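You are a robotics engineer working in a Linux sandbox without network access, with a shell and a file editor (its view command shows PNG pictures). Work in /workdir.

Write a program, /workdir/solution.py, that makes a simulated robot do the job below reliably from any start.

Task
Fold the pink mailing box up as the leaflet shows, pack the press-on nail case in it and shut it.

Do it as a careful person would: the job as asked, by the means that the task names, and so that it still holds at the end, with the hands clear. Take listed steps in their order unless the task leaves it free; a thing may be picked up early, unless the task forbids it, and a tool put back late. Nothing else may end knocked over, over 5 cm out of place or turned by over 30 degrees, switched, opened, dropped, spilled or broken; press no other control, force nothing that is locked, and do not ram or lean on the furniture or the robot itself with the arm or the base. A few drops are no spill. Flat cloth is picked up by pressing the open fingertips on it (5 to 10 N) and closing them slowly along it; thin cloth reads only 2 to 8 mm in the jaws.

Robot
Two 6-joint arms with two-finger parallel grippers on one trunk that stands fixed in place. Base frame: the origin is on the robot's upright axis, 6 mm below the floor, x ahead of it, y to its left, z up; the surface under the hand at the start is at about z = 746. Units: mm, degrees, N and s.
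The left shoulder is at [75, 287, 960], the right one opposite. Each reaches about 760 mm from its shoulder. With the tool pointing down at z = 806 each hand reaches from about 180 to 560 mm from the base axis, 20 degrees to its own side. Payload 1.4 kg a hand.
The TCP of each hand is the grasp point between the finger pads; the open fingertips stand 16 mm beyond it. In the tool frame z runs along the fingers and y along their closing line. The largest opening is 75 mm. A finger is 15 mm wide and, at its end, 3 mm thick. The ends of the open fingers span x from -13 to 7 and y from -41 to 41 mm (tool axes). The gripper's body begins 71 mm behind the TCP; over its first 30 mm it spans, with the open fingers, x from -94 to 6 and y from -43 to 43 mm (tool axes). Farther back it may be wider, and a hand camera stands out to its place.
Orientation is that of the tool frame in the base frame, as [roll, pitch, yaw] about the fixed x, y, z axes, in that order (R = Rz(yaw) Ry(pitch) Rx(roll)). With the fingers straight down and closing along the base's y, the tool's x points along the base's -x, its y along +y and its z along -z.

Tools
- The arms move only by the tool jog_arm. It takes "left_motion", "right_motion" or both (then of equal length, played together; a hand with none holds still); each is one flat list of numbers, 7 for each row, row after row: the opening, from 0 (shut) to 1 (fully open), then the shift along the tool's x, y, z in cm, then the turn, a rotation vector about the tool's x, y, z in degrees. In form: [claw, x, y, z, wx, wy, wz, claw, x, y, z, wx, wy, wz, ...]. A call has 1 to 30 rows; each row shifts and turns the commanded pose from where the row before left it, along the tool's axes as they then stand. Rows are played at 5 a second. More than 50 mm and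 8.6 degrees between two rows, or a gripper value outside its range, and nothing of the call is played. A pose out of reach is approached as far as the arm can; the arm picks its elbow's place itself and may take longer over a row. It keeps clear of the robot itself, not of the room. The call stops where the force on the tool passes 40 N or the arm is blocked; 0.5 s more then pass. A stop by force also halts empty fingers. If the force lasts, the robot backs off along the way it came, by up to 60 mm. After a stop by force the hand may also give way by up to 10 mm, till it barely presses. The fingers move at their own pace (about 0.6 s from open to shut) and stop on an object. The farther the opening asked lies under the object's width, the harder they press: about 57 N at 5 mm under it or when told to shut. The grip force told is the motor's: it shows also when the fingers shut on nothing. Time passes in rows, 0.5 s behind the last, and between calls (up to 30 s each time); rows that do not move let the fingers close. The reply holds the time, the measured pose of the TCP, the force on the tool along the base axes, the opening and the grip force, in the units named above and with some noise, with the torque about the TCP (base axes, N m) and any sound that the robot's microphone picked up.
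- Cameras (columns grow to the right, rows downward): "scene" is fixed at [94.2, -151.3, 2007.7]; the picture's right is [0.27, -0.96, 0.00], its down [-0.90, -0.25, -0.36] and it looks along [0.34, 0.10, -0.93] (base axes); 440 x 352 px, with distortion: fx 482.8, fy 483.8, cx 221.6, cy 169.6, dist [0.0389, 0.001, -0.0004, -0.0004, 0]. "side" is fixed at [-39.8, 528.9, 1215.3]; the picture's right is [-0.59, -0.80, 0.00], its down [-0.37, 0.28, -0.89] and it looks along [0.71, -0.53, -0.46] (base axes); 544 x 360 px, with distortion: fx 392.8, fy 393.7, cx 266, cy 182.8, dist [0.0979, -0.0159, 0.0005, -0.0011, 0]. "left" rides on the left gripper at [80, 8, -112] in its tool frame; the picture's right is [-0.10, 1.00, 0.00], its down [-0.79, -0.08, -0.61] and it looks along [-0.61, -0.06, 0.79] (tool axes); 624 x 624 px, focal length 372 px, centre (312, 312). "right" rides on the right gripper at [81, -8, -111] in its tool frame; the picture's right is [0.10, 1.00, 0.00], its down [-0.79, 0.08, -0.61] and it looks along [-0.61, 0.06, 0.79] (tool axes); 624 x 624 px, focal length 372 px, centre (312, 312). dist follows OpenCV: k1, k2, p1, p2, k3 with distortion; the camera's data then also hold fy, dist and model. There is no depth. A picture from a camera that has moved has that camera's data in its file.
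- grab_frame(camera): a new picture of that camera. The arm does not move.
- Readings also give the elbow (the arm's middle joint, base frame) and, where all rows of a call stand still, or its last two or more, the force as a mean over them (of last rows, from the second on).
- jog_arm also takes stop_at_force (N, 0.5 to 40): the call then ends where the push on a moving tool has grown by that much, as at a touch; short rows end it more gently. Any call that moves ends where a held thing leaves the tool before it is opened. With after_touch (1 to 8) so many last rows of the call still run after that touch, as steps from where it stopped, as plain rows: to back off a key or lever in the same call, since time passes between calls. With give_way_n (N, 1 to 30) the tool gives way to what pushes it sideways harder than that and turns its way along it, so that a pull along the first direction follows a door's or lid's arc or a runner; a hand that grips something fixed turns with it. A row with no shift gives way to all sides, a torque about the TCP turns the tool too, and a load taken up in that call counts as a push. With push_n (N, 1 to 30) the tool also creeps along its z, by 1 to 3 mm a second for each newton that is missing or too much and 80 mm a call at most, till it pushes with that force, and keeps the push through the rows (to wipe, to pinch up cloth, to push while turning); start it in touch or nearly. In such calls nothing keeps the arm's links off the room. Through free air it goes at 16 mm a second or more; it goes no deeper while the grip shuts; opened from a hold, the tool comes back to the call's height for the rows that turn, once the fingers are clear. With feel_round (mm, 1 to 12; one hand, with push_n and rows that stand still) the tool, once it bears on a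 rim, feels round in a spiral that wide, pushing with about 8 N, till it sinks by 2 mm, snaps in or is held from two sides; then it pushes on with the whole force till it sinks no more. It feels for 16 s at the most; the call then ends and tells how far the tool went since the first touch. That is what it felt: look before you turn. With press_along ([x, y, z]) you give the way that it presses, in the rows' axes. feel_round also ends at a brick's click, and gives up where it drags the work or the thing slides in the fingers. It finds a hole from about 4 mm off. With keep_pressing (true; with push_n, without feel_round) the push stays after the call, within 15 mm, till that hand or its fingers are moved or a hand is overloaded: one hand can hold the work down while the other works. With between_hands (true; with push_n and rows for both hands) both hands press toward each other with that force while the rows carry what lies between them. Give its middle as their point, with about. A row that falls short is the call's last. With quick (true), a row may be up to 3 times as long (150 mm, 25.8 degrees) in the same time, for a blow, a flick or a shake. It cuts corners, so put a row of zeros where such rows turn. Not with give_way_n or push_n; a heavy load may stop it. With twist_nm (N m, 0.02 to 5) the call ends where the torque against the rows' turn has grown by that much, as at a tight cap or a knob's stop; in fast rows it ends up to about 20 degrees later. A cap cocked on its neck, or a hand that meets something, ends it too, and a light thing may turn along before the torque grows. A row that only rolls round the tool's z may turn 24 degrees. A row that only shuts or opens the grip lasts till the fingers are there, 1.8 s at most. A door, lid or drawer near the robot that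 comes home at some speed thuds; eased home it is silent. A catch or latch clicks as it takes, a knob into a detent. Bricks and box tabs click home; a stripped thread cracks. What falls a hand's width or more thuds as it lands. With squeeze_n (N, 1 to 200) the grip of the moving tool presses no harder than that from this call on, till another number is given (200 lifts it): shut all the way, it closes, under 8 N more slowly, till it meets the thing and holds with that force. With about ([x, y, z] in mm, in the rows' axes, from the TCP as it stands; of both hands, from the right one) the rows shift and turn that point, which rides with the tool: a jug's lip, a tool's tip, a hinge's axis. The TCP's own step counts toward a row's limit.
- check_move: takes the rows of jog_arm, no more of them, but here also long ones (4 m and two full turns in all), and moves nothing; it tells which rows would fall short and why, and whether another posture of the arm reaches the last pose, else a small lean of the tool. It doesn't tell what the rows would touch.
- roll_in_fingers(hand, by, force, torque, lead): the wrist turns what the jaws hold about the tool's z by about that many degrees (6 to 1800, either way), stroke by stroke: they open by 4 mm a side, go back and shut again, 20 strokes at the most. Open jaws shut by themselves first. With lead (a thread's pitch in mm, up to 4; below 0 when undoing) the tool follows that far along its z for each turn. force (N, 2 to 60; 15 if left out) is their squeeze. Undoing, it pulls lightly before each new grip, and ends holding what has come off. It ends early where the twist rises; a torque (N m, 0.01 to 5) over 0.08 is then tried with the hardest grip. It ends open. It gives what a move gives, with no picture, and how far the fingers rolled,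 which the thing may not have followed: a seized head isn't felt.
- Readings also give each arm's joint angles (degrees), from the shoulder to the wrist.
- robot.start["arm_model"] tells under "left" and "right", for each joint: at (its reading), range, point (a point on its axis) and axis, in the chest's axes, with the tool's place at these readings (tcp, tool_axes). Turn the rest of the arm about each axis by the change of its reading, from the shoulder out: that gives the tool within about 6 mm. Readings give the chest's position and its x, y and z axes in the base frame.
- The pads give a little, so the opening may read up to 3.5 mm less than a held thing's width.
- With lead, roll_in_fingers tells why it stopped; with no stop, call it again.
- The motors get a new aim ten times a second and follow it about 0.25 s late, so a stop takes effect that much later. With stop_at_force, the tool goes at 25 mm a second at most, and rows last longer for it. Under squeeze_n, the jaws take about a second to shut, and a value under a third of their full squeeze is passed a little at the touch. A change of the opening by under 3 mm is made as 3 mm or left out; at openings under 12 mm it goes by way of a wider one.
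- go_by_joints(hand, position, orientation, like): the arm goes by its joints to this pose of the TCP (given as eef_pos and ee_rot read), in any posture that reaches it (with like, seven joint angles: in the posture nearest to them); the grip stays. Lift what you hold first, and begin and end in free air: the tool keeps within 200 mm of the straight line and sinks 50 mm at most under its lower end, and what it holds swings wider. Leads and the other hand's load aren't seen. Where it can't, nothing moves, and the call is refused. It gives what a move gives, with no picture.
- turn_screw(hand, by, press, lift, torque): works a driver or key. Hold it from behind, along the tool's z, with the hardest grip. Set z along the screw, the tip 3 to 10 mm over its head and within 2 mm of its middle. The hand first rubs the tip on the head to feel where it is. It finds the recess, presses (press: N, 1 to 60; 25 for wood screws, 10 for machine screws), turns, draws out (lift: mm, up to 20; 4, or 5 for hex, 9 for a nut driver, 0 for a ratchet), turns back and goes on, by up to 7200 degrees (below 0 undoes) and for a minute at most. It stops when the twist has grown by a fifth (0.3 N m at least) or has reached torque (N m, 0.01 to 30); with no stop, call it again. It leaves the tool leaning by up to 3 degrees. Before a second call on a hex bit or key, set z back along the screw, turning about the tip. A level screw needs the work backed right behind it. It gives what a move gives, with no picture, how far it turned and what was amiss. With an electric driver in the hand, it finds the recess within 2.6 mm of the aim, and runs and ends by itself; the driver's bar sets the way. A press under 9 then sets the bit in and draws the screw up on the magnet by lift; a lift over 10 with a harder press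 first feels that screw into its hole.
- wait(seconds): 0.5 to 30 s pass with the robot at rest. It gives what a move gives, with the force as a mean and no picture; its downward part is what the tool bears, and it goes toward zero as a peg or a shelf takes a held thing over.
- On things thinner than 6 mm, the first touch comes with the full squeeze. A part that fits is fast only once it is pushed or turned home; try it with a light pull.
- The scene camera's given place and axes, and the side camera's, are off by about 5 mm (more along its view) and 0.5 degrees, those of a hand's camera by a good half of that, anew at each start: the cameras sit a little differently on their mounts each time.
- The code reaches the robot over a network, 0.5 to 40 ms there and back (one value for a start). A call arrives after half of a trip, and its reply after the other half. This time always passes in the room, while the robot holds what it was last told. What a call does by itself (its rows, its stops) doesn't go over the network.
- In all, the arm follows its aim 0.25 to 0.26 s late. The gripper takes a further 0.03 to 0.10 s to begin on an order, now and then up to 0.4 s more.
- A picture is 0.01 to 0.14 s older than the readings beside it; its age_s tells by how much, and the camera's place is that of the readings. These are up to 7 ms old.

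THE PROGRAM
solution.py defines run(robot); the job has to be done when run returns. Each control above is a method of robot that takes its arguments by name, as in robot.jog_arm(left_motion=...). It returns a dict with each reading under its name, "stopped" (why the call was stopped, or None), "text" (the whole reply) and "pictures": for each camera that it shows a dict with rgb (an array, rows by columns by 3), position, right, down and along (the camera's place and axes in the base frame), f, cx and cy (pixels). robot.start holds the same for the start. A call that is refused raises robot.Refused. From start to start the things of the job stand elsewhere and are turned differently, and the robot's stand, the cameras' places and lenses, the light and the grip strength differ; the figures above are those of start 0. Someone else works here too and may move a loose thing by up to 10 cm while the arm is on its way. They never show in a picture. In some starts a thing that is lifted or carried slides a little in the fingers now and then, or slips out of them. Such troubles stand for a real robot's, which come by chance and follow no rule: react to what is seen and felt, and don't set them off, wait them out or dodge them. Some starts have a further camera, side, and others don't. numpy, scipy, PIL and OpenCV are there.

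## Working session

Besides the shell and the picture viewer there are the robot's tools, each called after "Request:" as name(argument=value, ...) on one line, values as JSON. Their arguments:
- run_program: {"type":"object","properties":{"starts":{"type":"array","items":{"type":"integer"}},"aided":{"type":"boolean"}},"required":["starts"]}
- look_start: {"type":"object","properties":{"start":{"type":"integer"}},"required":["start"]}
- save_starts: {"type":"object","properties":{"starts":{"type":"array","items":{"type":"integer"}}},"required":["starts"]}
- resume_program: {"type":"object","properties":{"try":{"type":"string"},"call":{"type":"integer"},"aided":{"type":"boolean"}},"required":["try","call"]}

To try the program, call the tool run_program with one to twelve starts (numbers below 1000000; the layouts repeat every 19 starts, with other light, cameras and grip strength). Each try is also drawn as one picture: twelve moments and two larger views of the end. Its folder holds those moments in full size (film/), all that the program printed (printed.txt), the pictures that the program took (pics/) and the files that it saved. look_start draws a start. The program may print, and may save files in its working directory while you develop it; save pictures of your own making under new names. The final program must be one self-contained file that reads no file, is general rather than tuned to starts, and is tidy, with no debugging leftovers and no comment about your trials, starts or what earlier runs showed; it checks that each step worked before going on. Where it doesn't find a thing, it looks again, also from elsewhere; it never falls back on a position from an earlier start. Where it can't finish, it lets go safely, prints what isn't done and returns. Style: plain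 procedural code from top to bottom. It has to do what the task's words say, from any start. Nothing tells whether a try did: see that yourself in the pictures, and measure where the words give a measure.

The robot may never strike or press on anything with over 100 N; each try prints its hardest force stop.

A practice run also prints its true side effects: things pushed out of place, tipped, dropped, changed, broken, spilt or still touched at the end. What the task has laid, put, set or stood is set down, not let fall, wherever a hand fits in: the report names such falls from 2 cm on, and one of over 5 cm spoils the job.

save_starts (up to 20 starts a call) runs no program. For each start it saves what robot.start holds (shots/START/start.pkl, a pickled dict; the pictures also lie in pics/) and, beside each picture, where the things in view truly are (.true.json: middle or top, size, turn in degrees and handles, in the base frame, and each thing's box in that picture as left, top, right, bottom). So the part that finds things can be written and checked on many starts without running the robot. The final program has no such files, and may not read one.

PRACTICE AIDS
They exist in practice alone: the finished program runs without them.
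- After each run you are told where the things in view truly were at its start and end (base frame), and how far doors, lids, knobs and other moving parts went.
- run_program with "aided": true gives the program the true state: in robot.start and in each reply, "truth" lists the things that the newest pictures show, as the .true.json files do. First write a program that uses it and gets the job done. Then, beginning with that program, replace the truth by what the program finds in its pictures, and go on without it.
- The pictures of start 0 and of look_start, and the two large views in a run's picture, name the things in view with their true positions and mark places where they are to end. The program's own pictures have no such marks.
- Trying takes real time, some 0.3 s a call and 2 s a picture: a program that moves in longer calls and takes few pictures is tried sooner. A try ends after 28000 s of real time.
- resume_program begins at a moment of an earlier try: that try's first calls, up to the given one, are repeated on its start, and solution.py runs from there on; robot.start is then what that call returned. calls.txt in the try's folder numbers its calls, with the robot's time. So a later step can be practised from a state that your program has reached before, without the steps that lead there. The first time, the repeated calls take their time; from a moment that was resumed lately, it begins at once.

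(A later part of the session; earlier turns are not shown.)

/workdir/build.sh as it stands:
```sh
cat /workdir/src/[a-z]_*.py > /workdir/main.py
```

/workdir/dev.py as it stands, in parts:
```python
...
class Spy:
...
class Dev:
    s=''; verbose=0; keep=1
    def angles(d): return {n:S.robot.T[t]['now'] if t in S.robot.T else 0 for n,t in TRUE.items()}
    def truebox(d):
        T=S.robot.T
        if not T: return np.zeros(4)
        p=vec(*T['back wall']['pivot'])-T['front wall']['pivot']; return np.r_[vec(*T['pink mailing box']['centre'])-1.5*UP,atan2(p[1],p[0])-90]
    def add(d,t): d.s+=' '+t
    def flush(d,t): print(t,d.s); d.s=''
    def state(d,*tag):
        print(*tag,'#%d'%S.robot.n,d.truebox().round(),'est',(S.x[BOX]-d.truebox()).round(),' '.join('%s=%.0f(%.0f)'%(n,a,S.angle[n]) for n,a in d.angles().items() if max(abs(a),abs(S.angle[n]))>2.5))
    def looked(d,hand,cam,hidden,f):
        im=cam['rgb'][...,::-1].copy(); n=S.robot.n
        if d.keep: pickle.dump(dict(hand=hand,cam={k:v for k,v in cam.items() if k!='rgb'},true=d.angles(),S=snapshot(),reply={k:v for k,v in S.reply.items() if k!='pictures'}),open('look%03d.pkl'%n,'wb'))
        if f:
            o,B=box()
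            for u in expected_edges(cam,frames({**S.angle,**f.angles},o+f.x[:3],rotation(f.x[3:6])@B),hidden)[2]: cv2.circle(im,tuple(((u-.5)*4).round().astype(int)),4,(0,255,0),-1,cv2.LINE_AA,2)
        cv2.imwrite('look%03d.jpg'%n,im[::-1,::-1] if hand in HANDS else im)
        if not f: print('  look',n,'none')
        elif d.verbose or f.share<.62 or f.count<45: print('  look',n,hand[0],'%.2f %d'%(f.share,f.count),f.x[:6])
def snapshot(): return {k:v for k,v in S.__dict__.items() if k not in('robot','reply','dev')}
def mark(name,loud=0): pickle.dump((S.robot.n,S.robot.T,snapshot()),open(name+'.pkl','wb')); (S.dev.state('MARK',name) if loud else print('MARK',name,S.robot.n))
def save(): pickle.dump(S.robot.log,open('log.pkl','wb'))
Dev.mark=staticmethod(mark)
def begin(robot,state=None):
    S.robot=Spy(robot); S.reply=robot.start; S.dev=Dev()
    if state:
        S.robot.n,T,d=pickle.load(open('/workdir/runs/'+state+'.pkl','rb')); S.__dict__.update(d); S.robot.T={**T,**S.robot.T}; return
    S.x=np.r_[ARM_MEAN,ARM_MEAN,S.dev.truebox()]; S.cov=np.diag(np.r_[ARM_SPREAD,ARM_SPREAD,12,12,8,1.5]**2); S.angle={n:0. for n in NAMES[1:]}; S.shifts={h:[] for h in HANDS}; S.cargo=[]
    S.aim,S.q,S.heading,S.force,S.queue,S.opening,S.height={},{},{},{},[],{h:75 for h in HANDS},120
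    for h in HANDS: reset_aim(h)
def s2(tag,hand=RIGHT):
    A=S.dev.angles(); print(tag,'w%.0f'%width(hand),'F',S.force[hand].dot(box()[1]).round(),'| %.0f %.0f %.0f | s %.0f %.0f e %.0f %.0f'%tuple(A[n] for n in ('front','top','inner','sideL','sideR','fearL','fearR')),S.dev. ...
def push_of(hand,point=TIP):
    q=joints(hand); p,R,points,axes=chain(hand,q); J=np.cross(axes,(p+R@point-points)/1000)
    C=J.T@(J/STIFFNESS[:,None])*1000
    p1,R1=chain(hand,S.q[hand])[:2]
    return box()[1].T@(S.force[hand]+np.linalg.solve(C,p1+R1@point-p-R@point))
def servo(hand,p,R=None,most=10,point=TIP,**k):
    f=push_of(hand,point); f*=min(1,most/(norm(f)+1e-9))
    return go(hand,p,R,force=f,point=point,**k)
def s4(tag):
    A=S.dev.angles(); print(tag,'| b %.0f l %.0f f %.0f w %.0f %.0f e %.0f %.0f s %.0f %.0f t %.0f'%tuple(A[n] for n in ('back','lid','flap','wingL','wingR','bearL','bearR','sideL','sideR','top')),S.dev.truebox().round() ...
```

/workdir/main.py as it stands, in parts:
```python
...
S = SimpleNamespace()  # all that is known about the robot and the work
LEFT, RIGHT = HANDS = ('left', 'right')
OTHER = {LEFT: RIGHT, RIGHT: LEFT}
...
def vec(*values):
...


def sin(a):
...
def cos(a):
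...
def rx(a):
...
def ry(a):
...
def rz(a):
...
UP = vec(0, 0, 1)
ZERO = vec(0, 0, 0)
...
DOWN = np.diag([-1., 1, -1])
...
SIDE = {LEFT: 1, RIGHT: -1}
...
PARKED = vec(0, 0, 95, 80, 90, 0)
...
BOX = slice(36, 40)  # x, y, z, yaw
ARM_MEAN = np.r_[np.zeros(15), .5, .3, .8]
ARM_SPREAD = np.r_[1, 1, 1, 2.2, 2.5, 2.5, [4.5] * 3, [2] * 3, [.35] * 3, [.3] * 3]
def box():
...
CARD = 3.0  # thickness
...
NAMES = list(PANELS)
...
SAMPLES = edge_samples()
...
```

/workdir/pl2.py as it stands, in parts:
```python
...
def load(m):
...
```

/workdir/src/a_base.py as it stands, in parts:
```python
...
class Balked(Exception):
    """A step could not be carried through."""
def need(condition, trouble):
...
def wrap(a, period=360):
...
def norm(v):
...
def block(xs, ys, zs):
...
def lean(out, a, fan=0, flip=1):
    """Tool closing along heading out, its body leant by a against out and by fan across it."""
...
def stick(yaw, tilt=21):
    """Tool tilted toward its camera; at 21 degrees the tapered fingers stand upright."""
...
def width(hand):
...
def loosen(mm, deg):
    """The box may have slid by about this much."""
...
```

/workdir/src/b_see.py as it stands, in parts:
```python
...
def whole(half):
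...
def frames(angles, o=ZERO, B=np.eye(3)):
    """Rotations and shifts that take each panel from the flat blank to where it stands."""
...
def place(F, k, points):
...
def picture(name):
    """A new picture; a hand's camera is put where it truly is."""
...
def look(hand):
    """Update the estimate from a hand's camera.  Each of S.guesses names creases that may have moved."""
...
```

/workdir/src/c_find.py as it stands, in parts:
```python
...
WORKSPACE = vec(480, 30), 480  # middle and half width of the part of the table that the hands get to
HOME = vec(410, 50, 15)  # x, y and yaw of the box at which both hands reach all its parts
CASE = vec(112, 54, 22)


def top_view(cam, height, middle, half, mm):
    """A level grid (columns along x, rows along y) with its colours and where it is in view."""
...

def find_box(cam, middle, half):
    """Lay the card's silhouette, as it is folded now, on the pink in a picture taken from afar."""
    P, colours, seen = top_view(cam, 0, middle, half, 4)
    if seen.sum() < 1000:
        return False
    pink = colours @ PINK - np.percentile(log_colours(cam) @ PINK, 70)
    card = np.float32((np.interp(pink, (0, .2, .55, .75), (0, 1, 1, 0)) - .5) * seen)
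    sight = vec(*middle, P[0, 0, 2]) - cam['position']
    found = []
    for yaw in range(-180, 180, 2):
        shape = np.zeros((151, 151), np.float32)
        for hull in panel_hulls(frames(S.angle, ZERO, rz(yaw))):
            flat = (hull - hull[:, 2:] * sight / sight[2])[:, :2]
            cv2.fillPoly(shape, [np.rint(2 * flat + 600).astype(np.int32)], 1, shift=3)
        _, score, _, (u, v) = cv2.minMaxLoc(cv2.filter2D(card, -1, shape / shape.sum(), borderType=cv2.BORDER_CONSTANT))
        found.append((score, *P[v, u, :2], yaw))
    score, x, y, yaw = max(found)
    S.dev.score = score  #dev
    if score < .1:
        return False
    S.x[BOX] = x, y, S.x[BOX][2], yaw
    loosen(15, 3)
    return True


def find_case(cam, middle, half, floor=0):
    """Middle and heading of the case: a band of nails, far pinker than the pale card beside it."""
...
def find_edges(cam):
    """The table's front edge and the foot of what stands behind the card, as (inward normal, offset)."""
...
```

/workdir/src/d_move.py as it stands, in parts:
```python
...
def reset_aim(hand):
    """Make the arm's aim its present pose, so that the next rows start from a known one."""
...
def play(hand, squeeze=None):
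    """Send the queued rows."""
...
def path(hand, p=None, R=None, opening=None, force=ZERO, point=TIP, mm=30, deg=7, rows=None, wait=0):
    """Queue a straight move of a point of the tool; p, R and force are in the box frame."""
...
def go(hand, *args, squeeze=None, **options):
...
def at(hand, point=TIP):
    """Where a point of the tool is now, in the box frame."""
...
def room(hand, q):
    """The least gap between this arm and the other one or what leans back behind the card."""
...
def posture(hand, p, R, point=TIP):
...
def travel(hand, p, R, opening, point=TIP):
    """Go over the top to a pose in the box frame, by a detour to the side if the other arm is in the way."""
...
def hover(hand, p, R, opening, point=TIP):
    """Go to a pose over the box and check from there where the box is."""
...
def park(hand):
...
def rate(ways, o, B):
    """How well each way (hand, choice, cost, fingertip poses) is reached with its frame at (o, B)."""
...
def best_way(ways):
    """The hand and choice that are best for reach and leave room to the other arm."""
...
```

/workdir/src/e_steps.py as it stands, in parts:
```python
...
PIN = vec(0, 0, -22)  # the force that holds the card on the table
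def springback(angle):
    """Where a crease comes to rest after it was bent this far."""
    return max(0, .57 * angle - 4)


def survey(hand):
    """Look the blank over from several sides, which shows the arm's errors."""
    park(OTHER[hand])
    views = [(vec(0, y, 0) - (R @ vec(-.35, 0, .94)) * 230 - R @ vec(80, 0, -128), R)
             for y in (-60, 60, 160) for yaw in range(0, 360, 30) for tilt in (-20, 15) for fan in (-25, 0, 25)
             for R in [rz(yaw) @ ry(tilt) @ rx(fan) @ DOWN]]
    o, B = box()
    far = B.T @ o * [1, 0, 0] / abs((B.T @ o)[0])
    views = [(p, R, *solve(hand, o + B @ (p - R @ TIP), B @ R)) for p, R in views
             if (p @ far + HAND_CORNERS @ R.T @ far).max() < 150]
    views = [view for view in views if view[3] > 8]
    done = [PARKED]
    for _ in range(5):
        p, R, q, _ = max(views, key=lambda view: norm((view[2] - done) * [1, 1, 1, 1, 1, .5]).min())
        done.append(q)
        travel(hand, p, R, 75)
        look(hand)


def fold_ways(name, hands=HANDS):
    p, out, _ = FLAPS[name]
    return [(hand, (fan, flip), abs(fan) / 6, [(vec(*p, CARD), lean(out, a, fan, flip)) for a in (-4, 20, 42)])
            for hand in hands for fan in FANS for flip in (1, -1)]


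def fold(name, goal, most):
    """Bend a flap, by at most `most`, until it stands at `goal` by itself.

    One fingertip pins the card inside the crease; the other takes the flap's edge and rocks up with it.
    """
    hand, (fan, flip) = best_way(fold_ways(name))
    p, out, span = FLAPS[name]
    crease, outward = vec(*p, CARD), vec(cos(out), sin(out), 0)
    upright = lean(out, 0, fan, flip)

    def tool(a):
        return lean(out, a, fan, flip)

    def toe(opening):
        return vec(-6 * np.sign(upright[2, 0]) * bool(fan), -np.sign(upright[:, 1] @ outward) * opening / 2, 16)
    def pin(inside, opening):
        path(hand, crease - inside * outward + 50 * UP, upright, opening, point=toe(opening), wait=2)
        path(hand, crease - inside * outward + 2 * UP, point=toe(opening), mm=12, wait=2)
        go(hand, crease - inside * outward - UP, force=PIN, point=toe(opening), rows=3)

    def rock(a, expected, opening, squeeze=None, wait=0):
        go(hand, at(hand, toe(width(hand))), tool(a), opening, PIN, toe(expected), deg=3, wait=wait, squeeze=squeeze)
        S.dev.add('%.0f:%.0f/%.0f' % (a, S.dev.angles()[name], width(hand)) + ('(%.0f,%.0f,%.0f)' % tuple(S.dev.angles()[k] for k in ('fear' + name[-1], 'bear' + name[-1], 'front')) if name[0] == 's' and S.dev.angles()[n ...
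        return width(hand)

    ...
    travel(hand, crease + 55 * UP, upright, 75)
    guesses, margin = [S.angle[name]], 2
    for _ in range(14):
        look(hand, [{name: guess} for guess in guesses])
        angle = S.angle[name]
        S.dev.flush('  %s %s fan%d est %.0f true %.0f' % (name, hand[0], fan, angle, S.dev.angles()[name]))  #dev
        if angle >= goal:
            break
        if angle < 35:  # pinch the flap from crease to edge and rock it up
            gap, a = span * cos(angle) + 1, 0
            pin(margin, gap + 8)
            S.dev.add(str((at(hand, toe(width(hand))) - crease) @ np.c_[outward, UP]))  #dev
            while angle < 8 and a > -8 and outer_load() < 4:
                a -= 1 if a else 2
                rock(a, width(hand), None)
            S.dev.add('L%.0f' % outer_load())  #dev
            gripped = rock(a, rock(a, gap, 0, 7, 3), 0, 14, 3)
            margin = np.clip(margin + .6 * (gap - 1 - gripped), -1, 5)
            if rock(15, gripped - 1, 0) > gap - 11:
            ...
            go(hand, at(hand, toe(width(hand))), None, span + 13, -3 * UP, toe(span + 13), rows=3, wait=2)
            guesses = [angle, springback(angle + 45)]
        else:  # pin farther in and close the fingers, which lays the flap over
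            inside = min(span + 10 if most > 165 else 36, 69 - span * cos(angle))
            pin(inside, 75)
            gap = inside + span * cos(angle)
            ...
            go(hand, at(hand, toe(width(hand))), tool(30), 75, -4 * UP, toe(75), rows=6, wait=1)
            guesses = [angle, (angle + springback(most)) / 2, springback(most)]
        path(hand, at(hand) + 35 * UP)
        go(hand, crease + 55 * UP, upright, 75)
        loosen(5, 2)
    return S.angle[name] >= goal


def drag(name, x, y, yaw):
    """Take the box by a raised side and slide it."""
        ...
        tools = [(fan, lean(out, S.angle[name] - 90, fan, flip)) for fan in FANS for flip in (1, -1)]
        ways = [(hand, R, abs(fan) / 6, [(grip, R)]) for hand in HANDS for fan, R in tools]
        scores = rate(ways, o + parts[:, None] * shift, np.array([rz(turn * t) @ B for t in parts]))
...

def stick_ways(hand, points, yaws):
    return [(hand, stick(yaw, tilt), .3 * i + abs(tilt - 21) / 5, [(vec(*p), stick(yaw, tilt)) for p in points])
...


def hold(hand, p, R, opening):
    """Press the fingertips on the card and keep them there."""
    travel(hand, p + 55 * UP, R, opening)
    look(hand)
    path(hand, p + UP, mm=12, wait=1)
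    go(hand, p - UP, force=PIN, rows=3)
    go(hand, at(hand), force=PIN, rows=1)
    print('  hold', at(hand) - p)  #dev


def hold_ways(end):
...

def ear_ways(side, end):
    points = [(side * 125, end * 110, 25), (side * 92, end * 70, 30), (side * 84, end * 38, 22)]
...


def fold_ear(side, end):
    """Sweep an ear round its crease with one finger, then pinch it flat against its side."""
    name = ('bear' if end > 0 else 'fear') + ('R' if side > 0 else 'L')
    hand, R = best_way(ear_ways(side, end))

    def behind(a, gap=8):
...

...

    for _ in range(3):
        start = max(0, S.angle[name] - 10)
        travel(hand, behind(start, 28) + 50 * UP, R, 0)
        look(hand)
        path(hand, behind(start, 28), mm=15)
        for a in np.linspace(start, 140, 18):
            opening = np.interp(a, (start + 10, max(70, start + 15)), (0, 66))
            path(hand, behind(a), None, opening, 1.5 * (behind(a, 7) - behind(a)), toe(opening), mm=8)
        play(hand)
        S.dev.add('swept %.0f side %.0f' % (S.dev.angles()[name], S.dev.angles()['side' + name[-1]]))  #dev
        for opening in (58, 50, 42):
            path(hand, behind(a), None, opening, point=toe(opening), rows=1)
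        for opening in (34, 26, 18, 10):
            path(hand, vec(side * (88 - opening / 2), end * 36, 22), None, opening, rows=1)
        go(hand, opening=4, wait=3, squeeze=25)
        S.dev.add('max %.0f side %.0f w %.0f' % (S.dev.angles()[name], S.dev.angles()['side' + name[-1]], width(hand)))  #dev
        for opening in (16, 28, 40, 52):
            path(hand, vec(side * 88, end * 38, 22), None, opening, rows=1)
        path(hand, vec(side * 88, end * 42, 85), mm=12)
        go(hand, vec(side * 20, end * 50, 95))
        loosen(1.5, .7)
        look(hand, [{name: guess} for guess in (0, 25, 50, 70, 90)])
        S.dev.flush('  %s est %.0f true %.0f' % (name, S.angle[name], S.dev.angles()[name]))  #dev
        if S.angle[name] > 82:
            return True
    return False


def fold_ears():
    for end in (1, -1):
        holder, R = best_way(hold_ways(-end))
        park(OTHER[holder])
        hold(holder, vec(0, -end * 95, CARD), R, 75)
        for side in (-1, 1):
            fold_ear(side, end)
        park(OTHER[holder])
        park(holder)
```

```bash
cd /workdir && python3 - <<'E'
s=open('src/e_steps.py').read()
survey_a=s.index('def survey'); survey_b=s.index('def fold_ways')
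s=s[:survey_a]+s[survey_b:]
a=s.index('def drag'); b=s.index('def stick_ways')
s=s[:a]+s[b:]
s=s.replace("return max(0, .57 * angle - 4)","return max(0, .6 * angle - 9)")
s=s.replace("""        go(hand, crease - inside * outward - UP, force=PIN, point=toe(opening), rows=3)
""","""        go(hand, crease - inside * outward - UP, force=PIN, point=toe(opening), rows=3)
        return at(hand, toe(width(hand)))
""")
s=s.replace("""        go(hand, at(hand, toe(width(hand))), tool(a), opening, PIN, toe(expected), deg=3, wait=wait, squeeze=squeeze)
""","""        p = vec(*pinned[:2], at(hand, toe(width(hand)))[2])
        go(hand, p, tool(a), opening, PIN, toe(expected), deg=3, wait=wait, squeeze=squeeze)
""")
a=s.index("        S.dev.add('%.0f:%.0f/%.0f'"); b=s.index('\n',a)
s=s[:a]+"        S.dev.add('%.0f/%.0f' % (S.dev.angles()[name], width(hand)))  #dev"+s[b:]
s=s.replace("            pin(margin, gap + 8)","            pinned = pin(margin, gap + 8)").replace("            pin(inside, 75)","            pinned = pin(inside, 75)")
s=s.replace("""    hand, (fan, flip) = best_way(fold_ways(name))
""","""    hand, (fan, flip) = lone_way(fold_ways(name))
""")
s=s.replace("""    park(OTHER[hand])
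    travel(hand, crease + 55 * UP, upright, 75)
    guesses, margin = [S.angle[name]], 2
    for _ in range(14):
        look(hand, [{name: guess} for guess in guesses])
        angle = S.angle[name]
""","""    hover(hand, crease + 55 * UP, upright, 75)
    margin = 2
    for _ in range(8):
        angle = S.angle[name]
""")
s=s.replace("""            guesses = [angle, springback(angle + 45)]
""","").replace("""            guesses = [angle, (angle + springback(most)) / 2, springback(most)]
""","")
s=s.replace("""        if angle < 35:  # pinch""","""        S.guesses = [{name: guess} for guess in np.linspace(angle, springback(105 if angle < 35 else most), 3)]
        if angle < 35:  # pinch""")
s=s.replace("""        loosen(5, 2)
    return S.angle[name] >= goal""","""        loosen(5, 2)
        need(look(hand), 'the box is not where it was')
    return S.angle[name] >= goal""")
s=s.replace("def fold_ways(name, hands=HANDS):","def fold_ways(name):").replace("for hand in hands for fan","for hand in HANDS for fan")
s=s.replace("""    travel(hand, p + 55 * UP, R, opening)
    look(hand)
""","""    hover(hand, p + 55 * UP, R, opening)
""").replace("    print('  hold', at(hand) - p)  #dev\n","")
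s=s[:s.index('    for _ in range(3):\n        start = max(0, S.angle[name] - 10)')]
s+='''    start = max(0, S.angle[name] - 10)
    hover(hand, behind(start, 28) + 50 * UP, R, 0)
    S.guesses = [{name: guess} for guess in (0, 25, 50, 70, 90)]
    path(hand, behind(start, 28), mm=15)
    for a in np.linspace(start, 140, 18):
        opening = np.interp(a, (start + 10, max(70, start + 15)), (0, 66))
        path(hand, behind(a), None, opening, 1.5 * (behind(a, 7) - behind(a)), toe(opening), mm=8)
    for opening in (58, 50, 42):
        path(hand, behind(a), None, opening, point=toe(opening), rows=1)
    for opening in (34, 26, 18, 10):
        path(hand, vec(side * (88 - opening / 2), end * 36, 22), None, opening, rows=1)
    go(hand, opening=4, wait=3, squeeze=25)
    S.dev.add('max %.0f side %.0f w %.0f' % (S.dev.angles()[name], S.dev.angles()['side' + name[-1]], width(hand)))  #dev
    for opening in (16, 28, 40, 52):
        path(hand, vec(side * 88, end * 38, 22), None, opening, rows=1)
    path(hand, vec(side * 88, end * 42, 85), mm=12)
    go(hand, vec(side * 30, end * 55, 95))
    loosen(1.5, .7)
    need(look(hand), 'the box is not where it was')
    S.dev.flush('  %s est %.0f true %.0f' % (name, S.angle[name], S.dev.angles()[name]))  #dev


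def fold_ears(end):
    """Fold in the two back ears (end 1) or front ears (end -1), while a hand holds the other end down."""
    holder, R = lone_way(hold_ways(-end))
    hold(holder, vec(0, -end * 95, CARD), R, 75)
    for side in (-1, 1):
        if S.angle[ear(side, end)] < 83:
            fold_ear(side, end)
    park(OTHER[holder])
    park(holder)
    return min(S.angle[ear(side, end)] for side in (-1, 1)) >= 83


DOUBLED = dict(front=90, top=90, inner=90, sideL=89, sideR=89, fearL=90, fearR=90)
SPRUNG = dict(front=50, top=25, inner=65, sideL=66, sideR=66, fearL=90, fearR=90)


def fold_front():
    """Raise the front wall, turn it in over the ears and press its tabs home."""
    x, outer_toe, anvil = -48, vec(6, 0, 16), vec(-16, 0, 5)

    def brace(opening):
        return outer_toe - [0, opening / 2, 0]

    def toe(opening):
        return outer_toe + [0, opening / 2, 0]

    def tool(a):
        return lean(-90, a, 25)

    # The left hand pins the floor with one finger; its other finger waits outside the right side.
    park(RIGHT)
    hover(LEFT, vec(39, 20, 70), lean(0, 2, -30, -1), 75, brace(75))
    path(LEFT, vec(39, 20, 5), point=brace(75), mm=12, wait=1)
    go(LEFT, vec(39, 20, 2), point=brace(75), force=.9 * PIN, rows=3)

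    # The right hand goes under the raised inner wall and lifts the front wall by it.
    hover(RIGHT, vec(x, -180, 40), tool(-45), 0)
    S.guesses = [{name: S.angle[name] for name in DOUBLED}, SPRUNG, {**SPRUNG, 'top': 0, 'inner': 40}, DOUBLED]
    path(RIGHT, vec(x, -175, 4), point=toe(0))
    path(RIGHT, vec(x, -140, 4), point=toe(0), mm=8)
    for f in np.linspace(0, 102, 22)[1:]:
        r, a, opening = (np.interp(f, (0, 30, 60, 100), v) for v in ((71, 63, 60, 62), (-45, -42, -32, -20), (0, 0, 20, 52)))
        path(RIGHT, vec(x, -69 - r * cos(f), 1.5 + r * sin(f)), tool(a), opening, point=toe(opening), rows=1)
    play(RIGHT)
    S.dev.s2('arc')  #dev

    # With the right side set upright, its ear stops the wall, and the inner wall is pressed over.
    go(LEFT, at(LEFT, brace(75)), None, 49, .9 * PIN, brace(52), rows=3, wait=3, squeeze=10)
    for y, z, force in ((-54, 65, (0, 2, -2)), (-44, 65, (0, 3, -2)), (-38, 58, (0, 3, -5))):
        path(RIGHT, vec(x, y, z), force=vec(*force), point=toe(52), rows=2)
    play(RIGHT)
    for force in np.linspace(10, 14, 12):
        z = at(RIGHT, toe(52))[2]
        S.dev.s2('over %.0f' % z)  #dev
        if z < 34:
            break
        go(RIGHT, vec(x, -38, z), force=vec(0, 1, -force), point=toe(52), rows=2, wait=15)
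    need(z < 34, 'the inner wall does not go over the ears')
    path(RIGHT, vec(x, -44, 22), tool(-14), 44, -9 * UP, toe(44), rows=4, wait=2)
    go(RIGHT, vec(x, -48, 13), tool(-8), 30, vec(0, -1, -5), toe(30), rows=4, wait=2, squeeze=15)
    go(RIGHT, vec(x, -63, 10), tool(-4), 0, rows=3, wait=6, squeeze=40)
    S.dev.s2('pinch')  #dev
    go(LEFT, at(LEFT), opening=70, rows=3, wait=2, squeeze=30)
    go(LEFT, at(LEFT) + [10, 35, 70])
    go(RIGHT, at(RIGHT), tool(0), 0, -2 * UP, rows=2, wait=5, squeeze=60)
    S.dev.s2('pinch')  #dev
    need(5 < width(RIGHT) < 20, 'the front wall is not doubled')
    S.angle.update(DOUBLED, top=57, inner=121)
    S.guesses = [{}]
    loosen(4, 1.5)
    S.dev.mark('pinched')  #dev

    # While the right hand keeps the wall doubled, the left bears on its top with the fingers' slanting edge.
    hover(LEFT, vec(66, -60, 85), stick(-120, -30), 0, anvil)
    S.guesses, S.clicked = [DOUBLED, SPRUNG], False
    go(LEFT, vec(66, -63.5, 50), point=anvil, mm=10)
    for i, force in enumerate((8, 16, 20, 23, 26, 28, 28, 28)):
        go(LEFT, vec(66, -63.5, at(LEFT, anvil)[2]), force=-force * UP, point=anvil, rows=3, wait=6)
        S.dev.s2('press %s' % at(LEFT, anvil).round(), LEFT)  #dev
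        if i == 1:
            go(RIGHT, opening=13, wait=4, squeeze=10)
        if S.clicked:
            break
    go(RIGHT, opening=30, wait=4, squeeze=30)
    go(LEFT, vec(66, -65, at(LEFT, anvil)[2]), force=-max(force, 22) * UP, point=anvil, rows=3, wait=8)
    go(LEFT, at(LEFT, anvil), point=anvil, rows=5)
    go(LEFT, vec(60, -10, 120), point=anvil)
    go(RIGHT, at(RIGHT) + 65 * UP, opening=40, mm=15)
    park(LEFT)
    loosen(4, 1.5)
    hover(RIGHT, vec(20, -50, 100), tool(0), 75)
    return S.clicked and S.angle['front'] > 82
'''
s=s.replace("""    name = ('bear' if end > 0 else 'fear') + ('R' if side > 0 else 'L')
""","""    name = ear(side, end)
""").replace("def ear_ways","""def ear(side, end):
    return ('bear' if end > 0 else 'fear') + ('R' if side > 0 else 'L')


def ear_ways""")
open('src/f_fold.py','w').write(s)
import os; os.remove('src/e_steps.py')
s=open('src/d_move.py').read()
s+='''

def lone_way(ways):
    """The best way for a job of one hand; the other one is put aside."""
    hand = ways[rate(ways, *box()).argmax()][0]
    park(OTHER[hand])
    return best_way([way for way in ways if way[0] == hand])
'''
open('src/d_move.py','w').write(s)
E
cat > src/e_shift.py <<'E'


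# ---------------------------------------------------------------- finding and shifting the work

MIDDLE = vec(0, 56, 0)  # of the flat blank
OUTLINE = whole([(64, -163), (127, -115), (127, 110), (116, 220), (65, 275)])


def frame_of(pose):
    return vec(*pose[:2], box()[0][2]), rz(pose[2])


def seen_from_box(pose, p, R=DOWN):
    """A tool pose that is given in the frame of a thing at (x, y, yaw), in the box frame."""
    (o, B), (origin, axes) = box(), frame_of(pose)
    return B.T @ (origin + axes @ p - o), B.T @ axes @ R


def views(hand, targets, count):
    """Poses, as unlike each other as may be, from which a hand's camera looks down on the targets."""
    poses = [(target - R @ vec(0, 0, 88), R) for target in targets
             for R in (rz(yaw) @ ry(tilt) @ rx(fan) @ DOWN
                       for yaw in range(0, 360, 30) for tilt in (-20, 15) for fan in (-25, 0, 25))]
    poses = [(p, R, q) for p, R in poses for q, margin in [posture(hand, p, R)] if margin > 8 and room(hand, q) > 25]
    chosen = sorted(poses, key=lambda pose: norm((pose[2] - PARKED)[4:]) + 60 * pose[1][2, 0])[:1]
    while poses and len(chosen) < count:
        chosen.append(max(poses, key=lambda pose: min(norm((pose[2] - q) * [1, 1, 1, 1, 1, .5]) for _, _, q in chosen)))
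    return [pose[:2] for pose in chosen]


def pictures_of_table():
    """The scene camera's picture with the arms aside, then the hand cameras' from here and there."""
    for hand in HANDS:
        park(hand)
    yield picture('scene')
    for hand in (RIGHT, LEFT):
        for x, y in ((380, 250), (520, 250), (500, 60), (350, 60)):
            p, R = seen_from_box((x, y * SIDE[hand], 0), 200 * UP, stick(180, (x - 420) / 6))
            if room(hand, posture(hand, p, R)[0]) > 25:
                travel(hand, p, R, 75)
                yield picture(hand)
        park(hand)


def locate_box():
    """Find the box afresh: first from afar, then from near."""
    for cam in pictures_of_table():
        if find_box(cam):
            if S.edges is NO_EDGES:
                S.edges = find_edges(cam)
            hand = LEFT if box()[0][1] > 0 else RIGHT
            park(OTHER[hand])
            for p, R in views(hand, [ZERO, MIDDLE, 2 * MIDDLE], 2):
                travel(hand, p + (S.height - 120) * UP, R, 75)
                if look(hand):
                    return True
    return False


def survey(hand):
    """Look the blank over from several sides, which shows the arm's errors."""
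    park(OTHER[hand])
    seen = []
    for p, R in views(hand, block([0], (-60, 60, 160), [0]), 5):
        travel(hand, p, R, 75)
        seen.append(look(hand))
    return sum(seen) >= len(seen) - 1


def fitted(pose, support, extent):
    """The pose, shifted a little if need be to keep `support` on the table and `extent` off what stands behind."""
    shifts = block(range(-40, 41, 4), range(-80, 81, 4), [0])
    cost = ((shifts / [30, 70, 1]) ** 2).sum(1)
    for (normal, offset), points in zip(S.edges, (support, extent)):
        gap = (pose + shifts)[:, :2] @ normal + (np.array(points) @ rz(pose[2])[:2, :2].T @ normal).min() - offset
        cost += ((30 - gap).clip(0) / 15) ** 2
    return pose + shifts[cost.argmin()]


def rub_way(stations, points):
    """The hand and fingertip pose with which a thing is slid through most of these poses, and how many."""
    ways = [(hand, (p, R), tilt / 10, [(p, R)]) for hand in HANDS for p in points
            for yaw in range(0, 360, 15) for tilt in (10, 22, 35, 45) if tilt < 40 or p[2] > CARD for R in [stick(yaw, tilt)]]
    scores = np.minimum.accumulate(rate(ways, *map(np.array, zip(*map(frame_of, stations)))), 1)
    best = ((scores > -2).sum(1) + scores.clip(-2).mean(1) / 20 + scores[:, 0] / 1000).argmax()
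    return *ways[best][:2], (scores[best] > -2).sum()


def rub(hand, stations, p, R):
    """Slide a thing through these poses by the friction of the fingertips on it."""
    poses = [seen_from_box(station, p, R) for station in stations]
    path(hand, poses[0][0] + 2 * UP, poses[0][1], mm=12)
    path(hand, *poses[0], force=-7 * UP, rows=2, wait=1)
    for pose in poses[1:] + 3 * poses[-1:]:
        path(hand, *pose, force=-7 * UP, rows=1)
    path(hand, rows=2, wait=1)
    go(hand, poses[-1][0] + 70 * UP)


def bring_box(pose, support, extent=OUTLINE):
    """Slide the box to where the next step is best done."""
    goal = fitted(pose, support, extent)
    for _ in range(5):
        start = S.x[BOX][[0, 1, 3]]
        turn = wrap(goal[2] - start[2])
        if abs(turn) < 5 and norm((goal - start)[:2]) < 15:
            return
        a, b = (pose + rz(pose[2]) @ MIDDLE for pose in (start, vec(*goal[:2], start[2] + turn)))
        stations = np.linspace(a, b, int(max(abs(turn) / 4, norm((b - a)[:2]) / 12)) + 2)
        stations = [start] + [fitted(pose - rz(pose[2]) @ MIDDLE, [(0, 0), (0, 170)], OUTLINE) for pose in stations[1:-1]] + [goal]
        hand, (p, R), count = rub_way(stations, [vec(0, 0, CARD + CASE[2])] if S.packed else block([0], (0, 170), [CARD]))
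        need(count > 1, 'the box is out of reach')
        park(OTHER[hand])
        hover(hand, p + 55 * UP, R, 64)
        if norm((S.x[BOX][:2] - start[:2])) < 25:
            rub(hand, stations[:count], p, R)
            S.x[BOX][[0, 1, 3]] = stations[count - 1]
            loosen(8, 2 + abs(turn) / 15)
            need(look(hand), 'the box is not where it was')
            S.dev.state('  rubbed %s %d/%d to' % (hand[0], count, len(stations)), goal)  #dev
    raise Balked('the box does not slide')
E
cat > src/g_case.py <<'E'


# ---------------------------------------------------------------- the case

GRIP = vec(0, 0, 8)  # where the fingertips go, in the case's frame


def note_case(case):
    """Keep the case's pose, and leave it out of the looks at the box."""
    p = seen_from_box(case, ZERO)[0]
    S.case, S.packed = case, abs(p[0]) < 45 and abs(p[1]) < 45 and S.angle['front'] > 80
    origin, axes = frame_of(case)
    S.cargo = [origin + block((-.5, .5), (-.5, .5), (0, 1)) * (CASE + 4) @ axes.T]


def locate_case():
    for cam in pictures_of_table():
        case = find_case(cam, *WORKSPACE)
        if case is not None:
            return note_case(case)
    raise Balked('the case is nowhere to be seen')


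def hover_over_case(hand, p, R, opening):
    """Go to a pose in the case's frame, till a look from there shows the case where it is expected."""
    park(OTHER[hand])
    for move in (travel, go, go, go):
        move(hand, *seen_from_box(S.case, p, R), opening)
        case = find_case(picture(hand), S.case[:2], 190)
        need(case is not None, 'the case is not where it was')
        case[2] = S.case[2] + wrap(case[2] - S.case[2], 180)
        shift = case - S.case
        note_case(case)
        print('  case', hand[0], '%.2f' % S.dev.score, shift, S.dev.case_error())  #dev
        if norm(shift) < 8:
            return
        need(posture(hand, *seen_from_box(case, p, R))[1] > 0, 'the case has moved out of reach')
    raise Balked('the case does not keep still')


def grip_ways():
    return [(hand, R, abs(fan) / 8 + abs(a) / 2, [(GRIP, R), (GRIP + 55 * UP, R)]) for hand in HANDS
            for fan in range(-40, 41, 10) for a in (0, 6, -6) for flip in (1, -1) for R in [lean(90, a, fan, flip)]]


def shift_case(keep_clear, reach):
    """Slide the case away from these points, and if asked into reach.  False if it lies well as it is."""
    spots = frame_of(S.case)[0] + block(range(-200, 201, 10), range(-200, 201, 10), [0])
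    offsets = np.abs((keep_clear - spots[:, None]) @ rz(S.case[2]))[..., :2] - CASE[:2] / 2
    lack = (25 - offsets.max(-1).min(-1)).clip(0)
    for normal, offset in S.edges:
        lack += (min(offset + 80, S.case[:2] @ normal) - spots[:, :2] @ normal).clip(0)
    if reach:
        lack += (5 - rate(grip_ways(), spots, rz(S.case[2])).max(0)).clip(0)
    if lack[len(spots) // 2] < 4:
        return False
    spot = spots[(10 * cv2.blur(lack.reshape(41, 41), (3, 3)).ravel() + norm(spots[:, :2] - S.case[:2])).argmin()]

    def stations():
        return np.linspace(S.case, [*spot[:2], S.case[2]], int(norm(spot[:2] - S.case[:2]) / 12) + 2)

    hand, (p, R), count = rub_way(stations(), block((-28, 0, 28), [0], CASE[2:]))
    print('  shift case', S.case, spot, hand, count, p)  #dev
    need(count > 1, 'the case is out of reach')
    hover_over_case(hand, p + 20 * UP, R, 14)
    rub(hand, stations()[:count], p, R)
    locate_case()
    return True


def clear_the_table():
    """Get the case out of the way of the blank and of the hands that fold it."""
    locate_case()
    start = S.x[BOX][[0, 1, 3]]
    start[2] = HOME[2] + wrap(start[2] - HOME[2])
    blank = np.c_[SAMPLES[::8, 1:3], np.zeros(len(SAMPLES[::8]))] - MIDDLE
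    middles = np.linspace(start + rz(start[2]) @ MIDDLE, HOME + rz(HOME[2]) @ MIDDLE, 12)
    swept = [frame_of(pose)[0] + blank @ rz(pose[2]).T for pose in middles]
    hands = frame_of(HOME)[0] + block((-110, -60, -10), (-180, -230), [0]) @ rz(HOME[2]).T
    return not all(shift_case(np.concatenate(swept + [hands]), False) for _ in range(2))


def pack_case():
    """Take the case across its width and set it down in the middle of the box."""
    locate_case()
    if S.packed:
        return True
    card = place(frames(S.angle, *box()), SAMPLES[::5, 0].astype(int), np.c_[SAMPLES[::5, 1:3], np.zeros(len(SAMPLES[::5]))])
    need(not all(shift_case(card, True) for _ in range(3)), 'the case cannot be brought into reach')
    ways, (o, B) = grip_ways(), box()
    inside = np.array([rate(ways, o, B @ rz(turn)) for turn in (0, 180)])
    best = np.minimum(rate(ways, *frame_of(S.case)), inside.max(0) + 3).argmax()
    hand, R = ways[best][:2]
    grip = GRIP + R @ [0, 0, 6] * [1, 1, 0]
    hover_over_case(hand, grip + 32 * UP, R, 75)
    p, turn = seen_from_box(S.case, grip)[0], rz(180 * inside[:, best].argmax())
    path(hand, *seen_from_box(S.case, grip + 24 * UP, R))
    path(hand, p, mm=10, wait=1)
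    go(hand, opening=0, wait=5, squeeze=20)
    need(abs(width(hand) - CASE[1]) < 6, 'the case is not in the fingers')
    S.cargo, S.carrier, goal = [], hand, turn @ grip + CARD * UP
    path(hand, p + 58 * UP, mm=20)
    path(hand, goal + 55 * UP, turn @ R, mm=25)
    path(hand, goal, mm=10)
    go(hand, goal, force=-3 * UP, rows=2, wait=1)
    need(at(hand)[2] < goal[2] + 10, 'the case does not go down into the box')
    S.carrier = None
    path(hand, opening=72, rows=2, wait=3)
    go(hand, goal + 70 * UP, mm=20)
    loosen(3, 1)
    locate_case()
    return S.packed
E
cat > src/z_run.py <<'E'


# ---------------------------------------------------------------- the job

def set_up(robot):
    S.robot, S.reply = robot, robot.start
    S.x = np.r_[ARM_MEAN, ARM_MEAN, HOME[:2], 740, HOME[2]]
    S.cov = np.diag(np.r_[ARM_SPREAD, ARM_SPREAD, 0, 0, 8, 0] ** 2)
    S.angle, S.guesses = dict.fromkeys(NAMES[1:], 0.), [{}]
    S.shifts, S.opening = {hand: [] for hand in HANDS}, dict.fromkeys(HANDS, 75)
    S.aim, S.q, S.heading, S.force, S.queue = {}, {}, {}, {}, []
    S.edges, S.height, S.cargo, S.carrier, S.packed, S.clicked = NO_EDGES, 120, [], None, False, False
    for hand in HANDS:
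        reset_aim(hand)


def let_go():
    """Ease off, open the fingers and take both hands away."""
    S.queue = []
    for hand in sorted(HANDS, key=lambda hand: norm(S.force[hand])) * 2:
        try:
            if S.carrier == hand and width(hand) > 20:
                go(hand, at(hand) * [1, 1, 0] + GRIP, mm=10)
            S.carrier = None if S.carrier == hand else S.carrier
            if at(hand)[2] < 70:
                go(hand, at(hand), opening=min(75, width(hand) + 25), rows=4, wait=2, squeeze=30)
            park(hand)
        except Balked as trouble:
            print('While letting go:', trouble)


def attempt(title, place, step, *args):
    """Do a step with the box at its place.  If it fails, let go, find the box again and do it anew."""
    for count in range(4):
        try:
            if count and step is not locate_box:
                need(locate_box(), 'the box is nowhere to be seen')
            if place:
                bring_box(*place)
            need(step(*args), 'it does not look done')
            return
        except Balked as trouble:
            print(f'Trouble with {title}: {trouble}')
            S.dev.state('  trouble')  #dev
            S.dev.troubles += 1  #dev
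            if S.dev.troubles > S.dev.patience: raise SystemError('stop')  #dev
            let_go()
    raise Balked(title)


def steps():
    """Title, place (pose, points that bear load, points that need room), function and its arguments."""
    tray = HOME, [(-86, 0), (-30, -95)]
    inner = HOME, [(-15, -125)]
    lid = HOME + [0, -50, 0], [(-40, -40)], [(130, 220), (70, 360)]
    return [('finding the blank', None, locate_box),
            ('the left hand\'s survey', None, survey, LEFT),
            ('the right hand\'s survey', None, survey, RIGHT),
            ('making room', None, clear_the_table),
            ('the left side', tray, fold, 'sideL', 64, 150),
            ('the right side', tray, fold, 'sideR', 64, 150),
            ('the back ears', tray, fold_ears, 1),
            ('the front ears', tray, fold_ears, -1),
            ('the inner wall\'s crease', inner, fold, 'inner', 28, 110),
            ('the front wall', tray, fold_front),
            ('the left wing', lid, fold, 'wingL', 88, 178),
            ('the right wing', lid, fold, 'wingR', 88, 178),
            ('the lid\'s flap', lid, fold, 'flap', 88, 178),
            ('packing the case', lid, pack_case)]
E
python3 - <<'E'
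s=open('src/c_find.py').read()
s=s.replace("def find_box(cam, middle, half):","def find_box(cam):").replace("top_view(cam, 0, middle, half, 4)","top_view(cam, 0, *WORKSPACE, 4)")
s=s.replace("""    sight = vec(*middle, P[0, 0, 2]) - cam['position']
    found = []
    for yaw in range(-180, 180, 2):""","""    sight, found = box()[0] - cam['position'], []
    for yaw in S.x[BOX][3] + (np.arange(-180, 180, 2) if S.angle['front'] < 45 else np.arange(-70, 71, 2)):""")
s=s.replace("CASE = vec(112, 54, 22)\n","CASE = vec(112, 54, 22)\nNO_EDGES = (vec(1, 0), 0), (vec(-1, 0), -700)\n")
open('src/c_find.py','w').write(s)
s=open('dev.py').read()
a=s.index('def begin'); b=s.index('def s2')
s=s[:a]+'''def begin(robot,state=None):
    S.dev=Dev(); spy=Spy(robot)
    if not state: return set_up(spy)
    S.robot=spy; S.reply=robot.start
    S.edges,S.carrier,S.packed,S.clicked,S.guesses=NO_EDGES,None,False,False,[{}]
    S.robot.n,T,d=pickle.load(open('/workdir/runs/'+state+'.pkl','rb')); S.__dict__.update(d); S.robot.T={**T,**S.robot.T}
def todo(a=0,b=99,patience=3):
    import traceback
    S.dev.patience=patience
    try:
        for i,st in enumerate(main.steps()):
            if a<=i<b: attempt(*st); mark('s%d'%i); S.dev.state('  done',st[0])
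    except Exception as e:
        if not isinstance(e,SystemError): loud(traceback.format_exc()[-700:])
    save()
import builtins
LOG=[]
def loud(*a): builtins.print(*a); LOG.append(' '.join(map(str,a)))
def quiet(*a):
    t=' '.join(map(str,a)); LOG.append(t)
    if not t.startswith('  '): builtins.print(t[:200])
main.print=quiet
'''+s[b:s.index('def push_of')]+s[s.index('def s4'):]
s=s.replace("    s=''; verbose=0; keep=1","""    s=''; verbose=0; keep=1; troubles=0; patience=3
    def s2(d,t,h=RIGHT): s2('  '+t,h)
    def s4(d,t): s4('  '+str(t))
    def case_error(d):
        c=S.robot.T.get('press-on nail case')
        return np.r_[S.case[:2]-c['centre'][:2],wrap(S.case[2]-c['yaw'],180)] if c else ''""")
s=s.replace("def save(): pickle.dump(S.robot.log,open('log.pkl','wb'))","def save(): pickle.dump(S.robot.log,open('log.pkl','wb')); open('dev.txt','w').write('\\n'.join(LOG)+'\\n')")
s=s.replace("print('MARK',name,S.robot.n)","print('  MARK',name,S.robot.n)")
s+="print=quiet\n"
open('dev.py','w').write(s)
E
sh build.sh; python3 -c "
from dev import *
print(lean(0,2,-30,-1)[0,1], lean(-90,0,25)[1,1])"
cat > solution.py <<'E'
import sys; sys.path.insert(0,'/workdir')
from dev import *
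def run(robot):
    begin(robot); todo()
E
```

```text
0.9993908270190958 1.0
```

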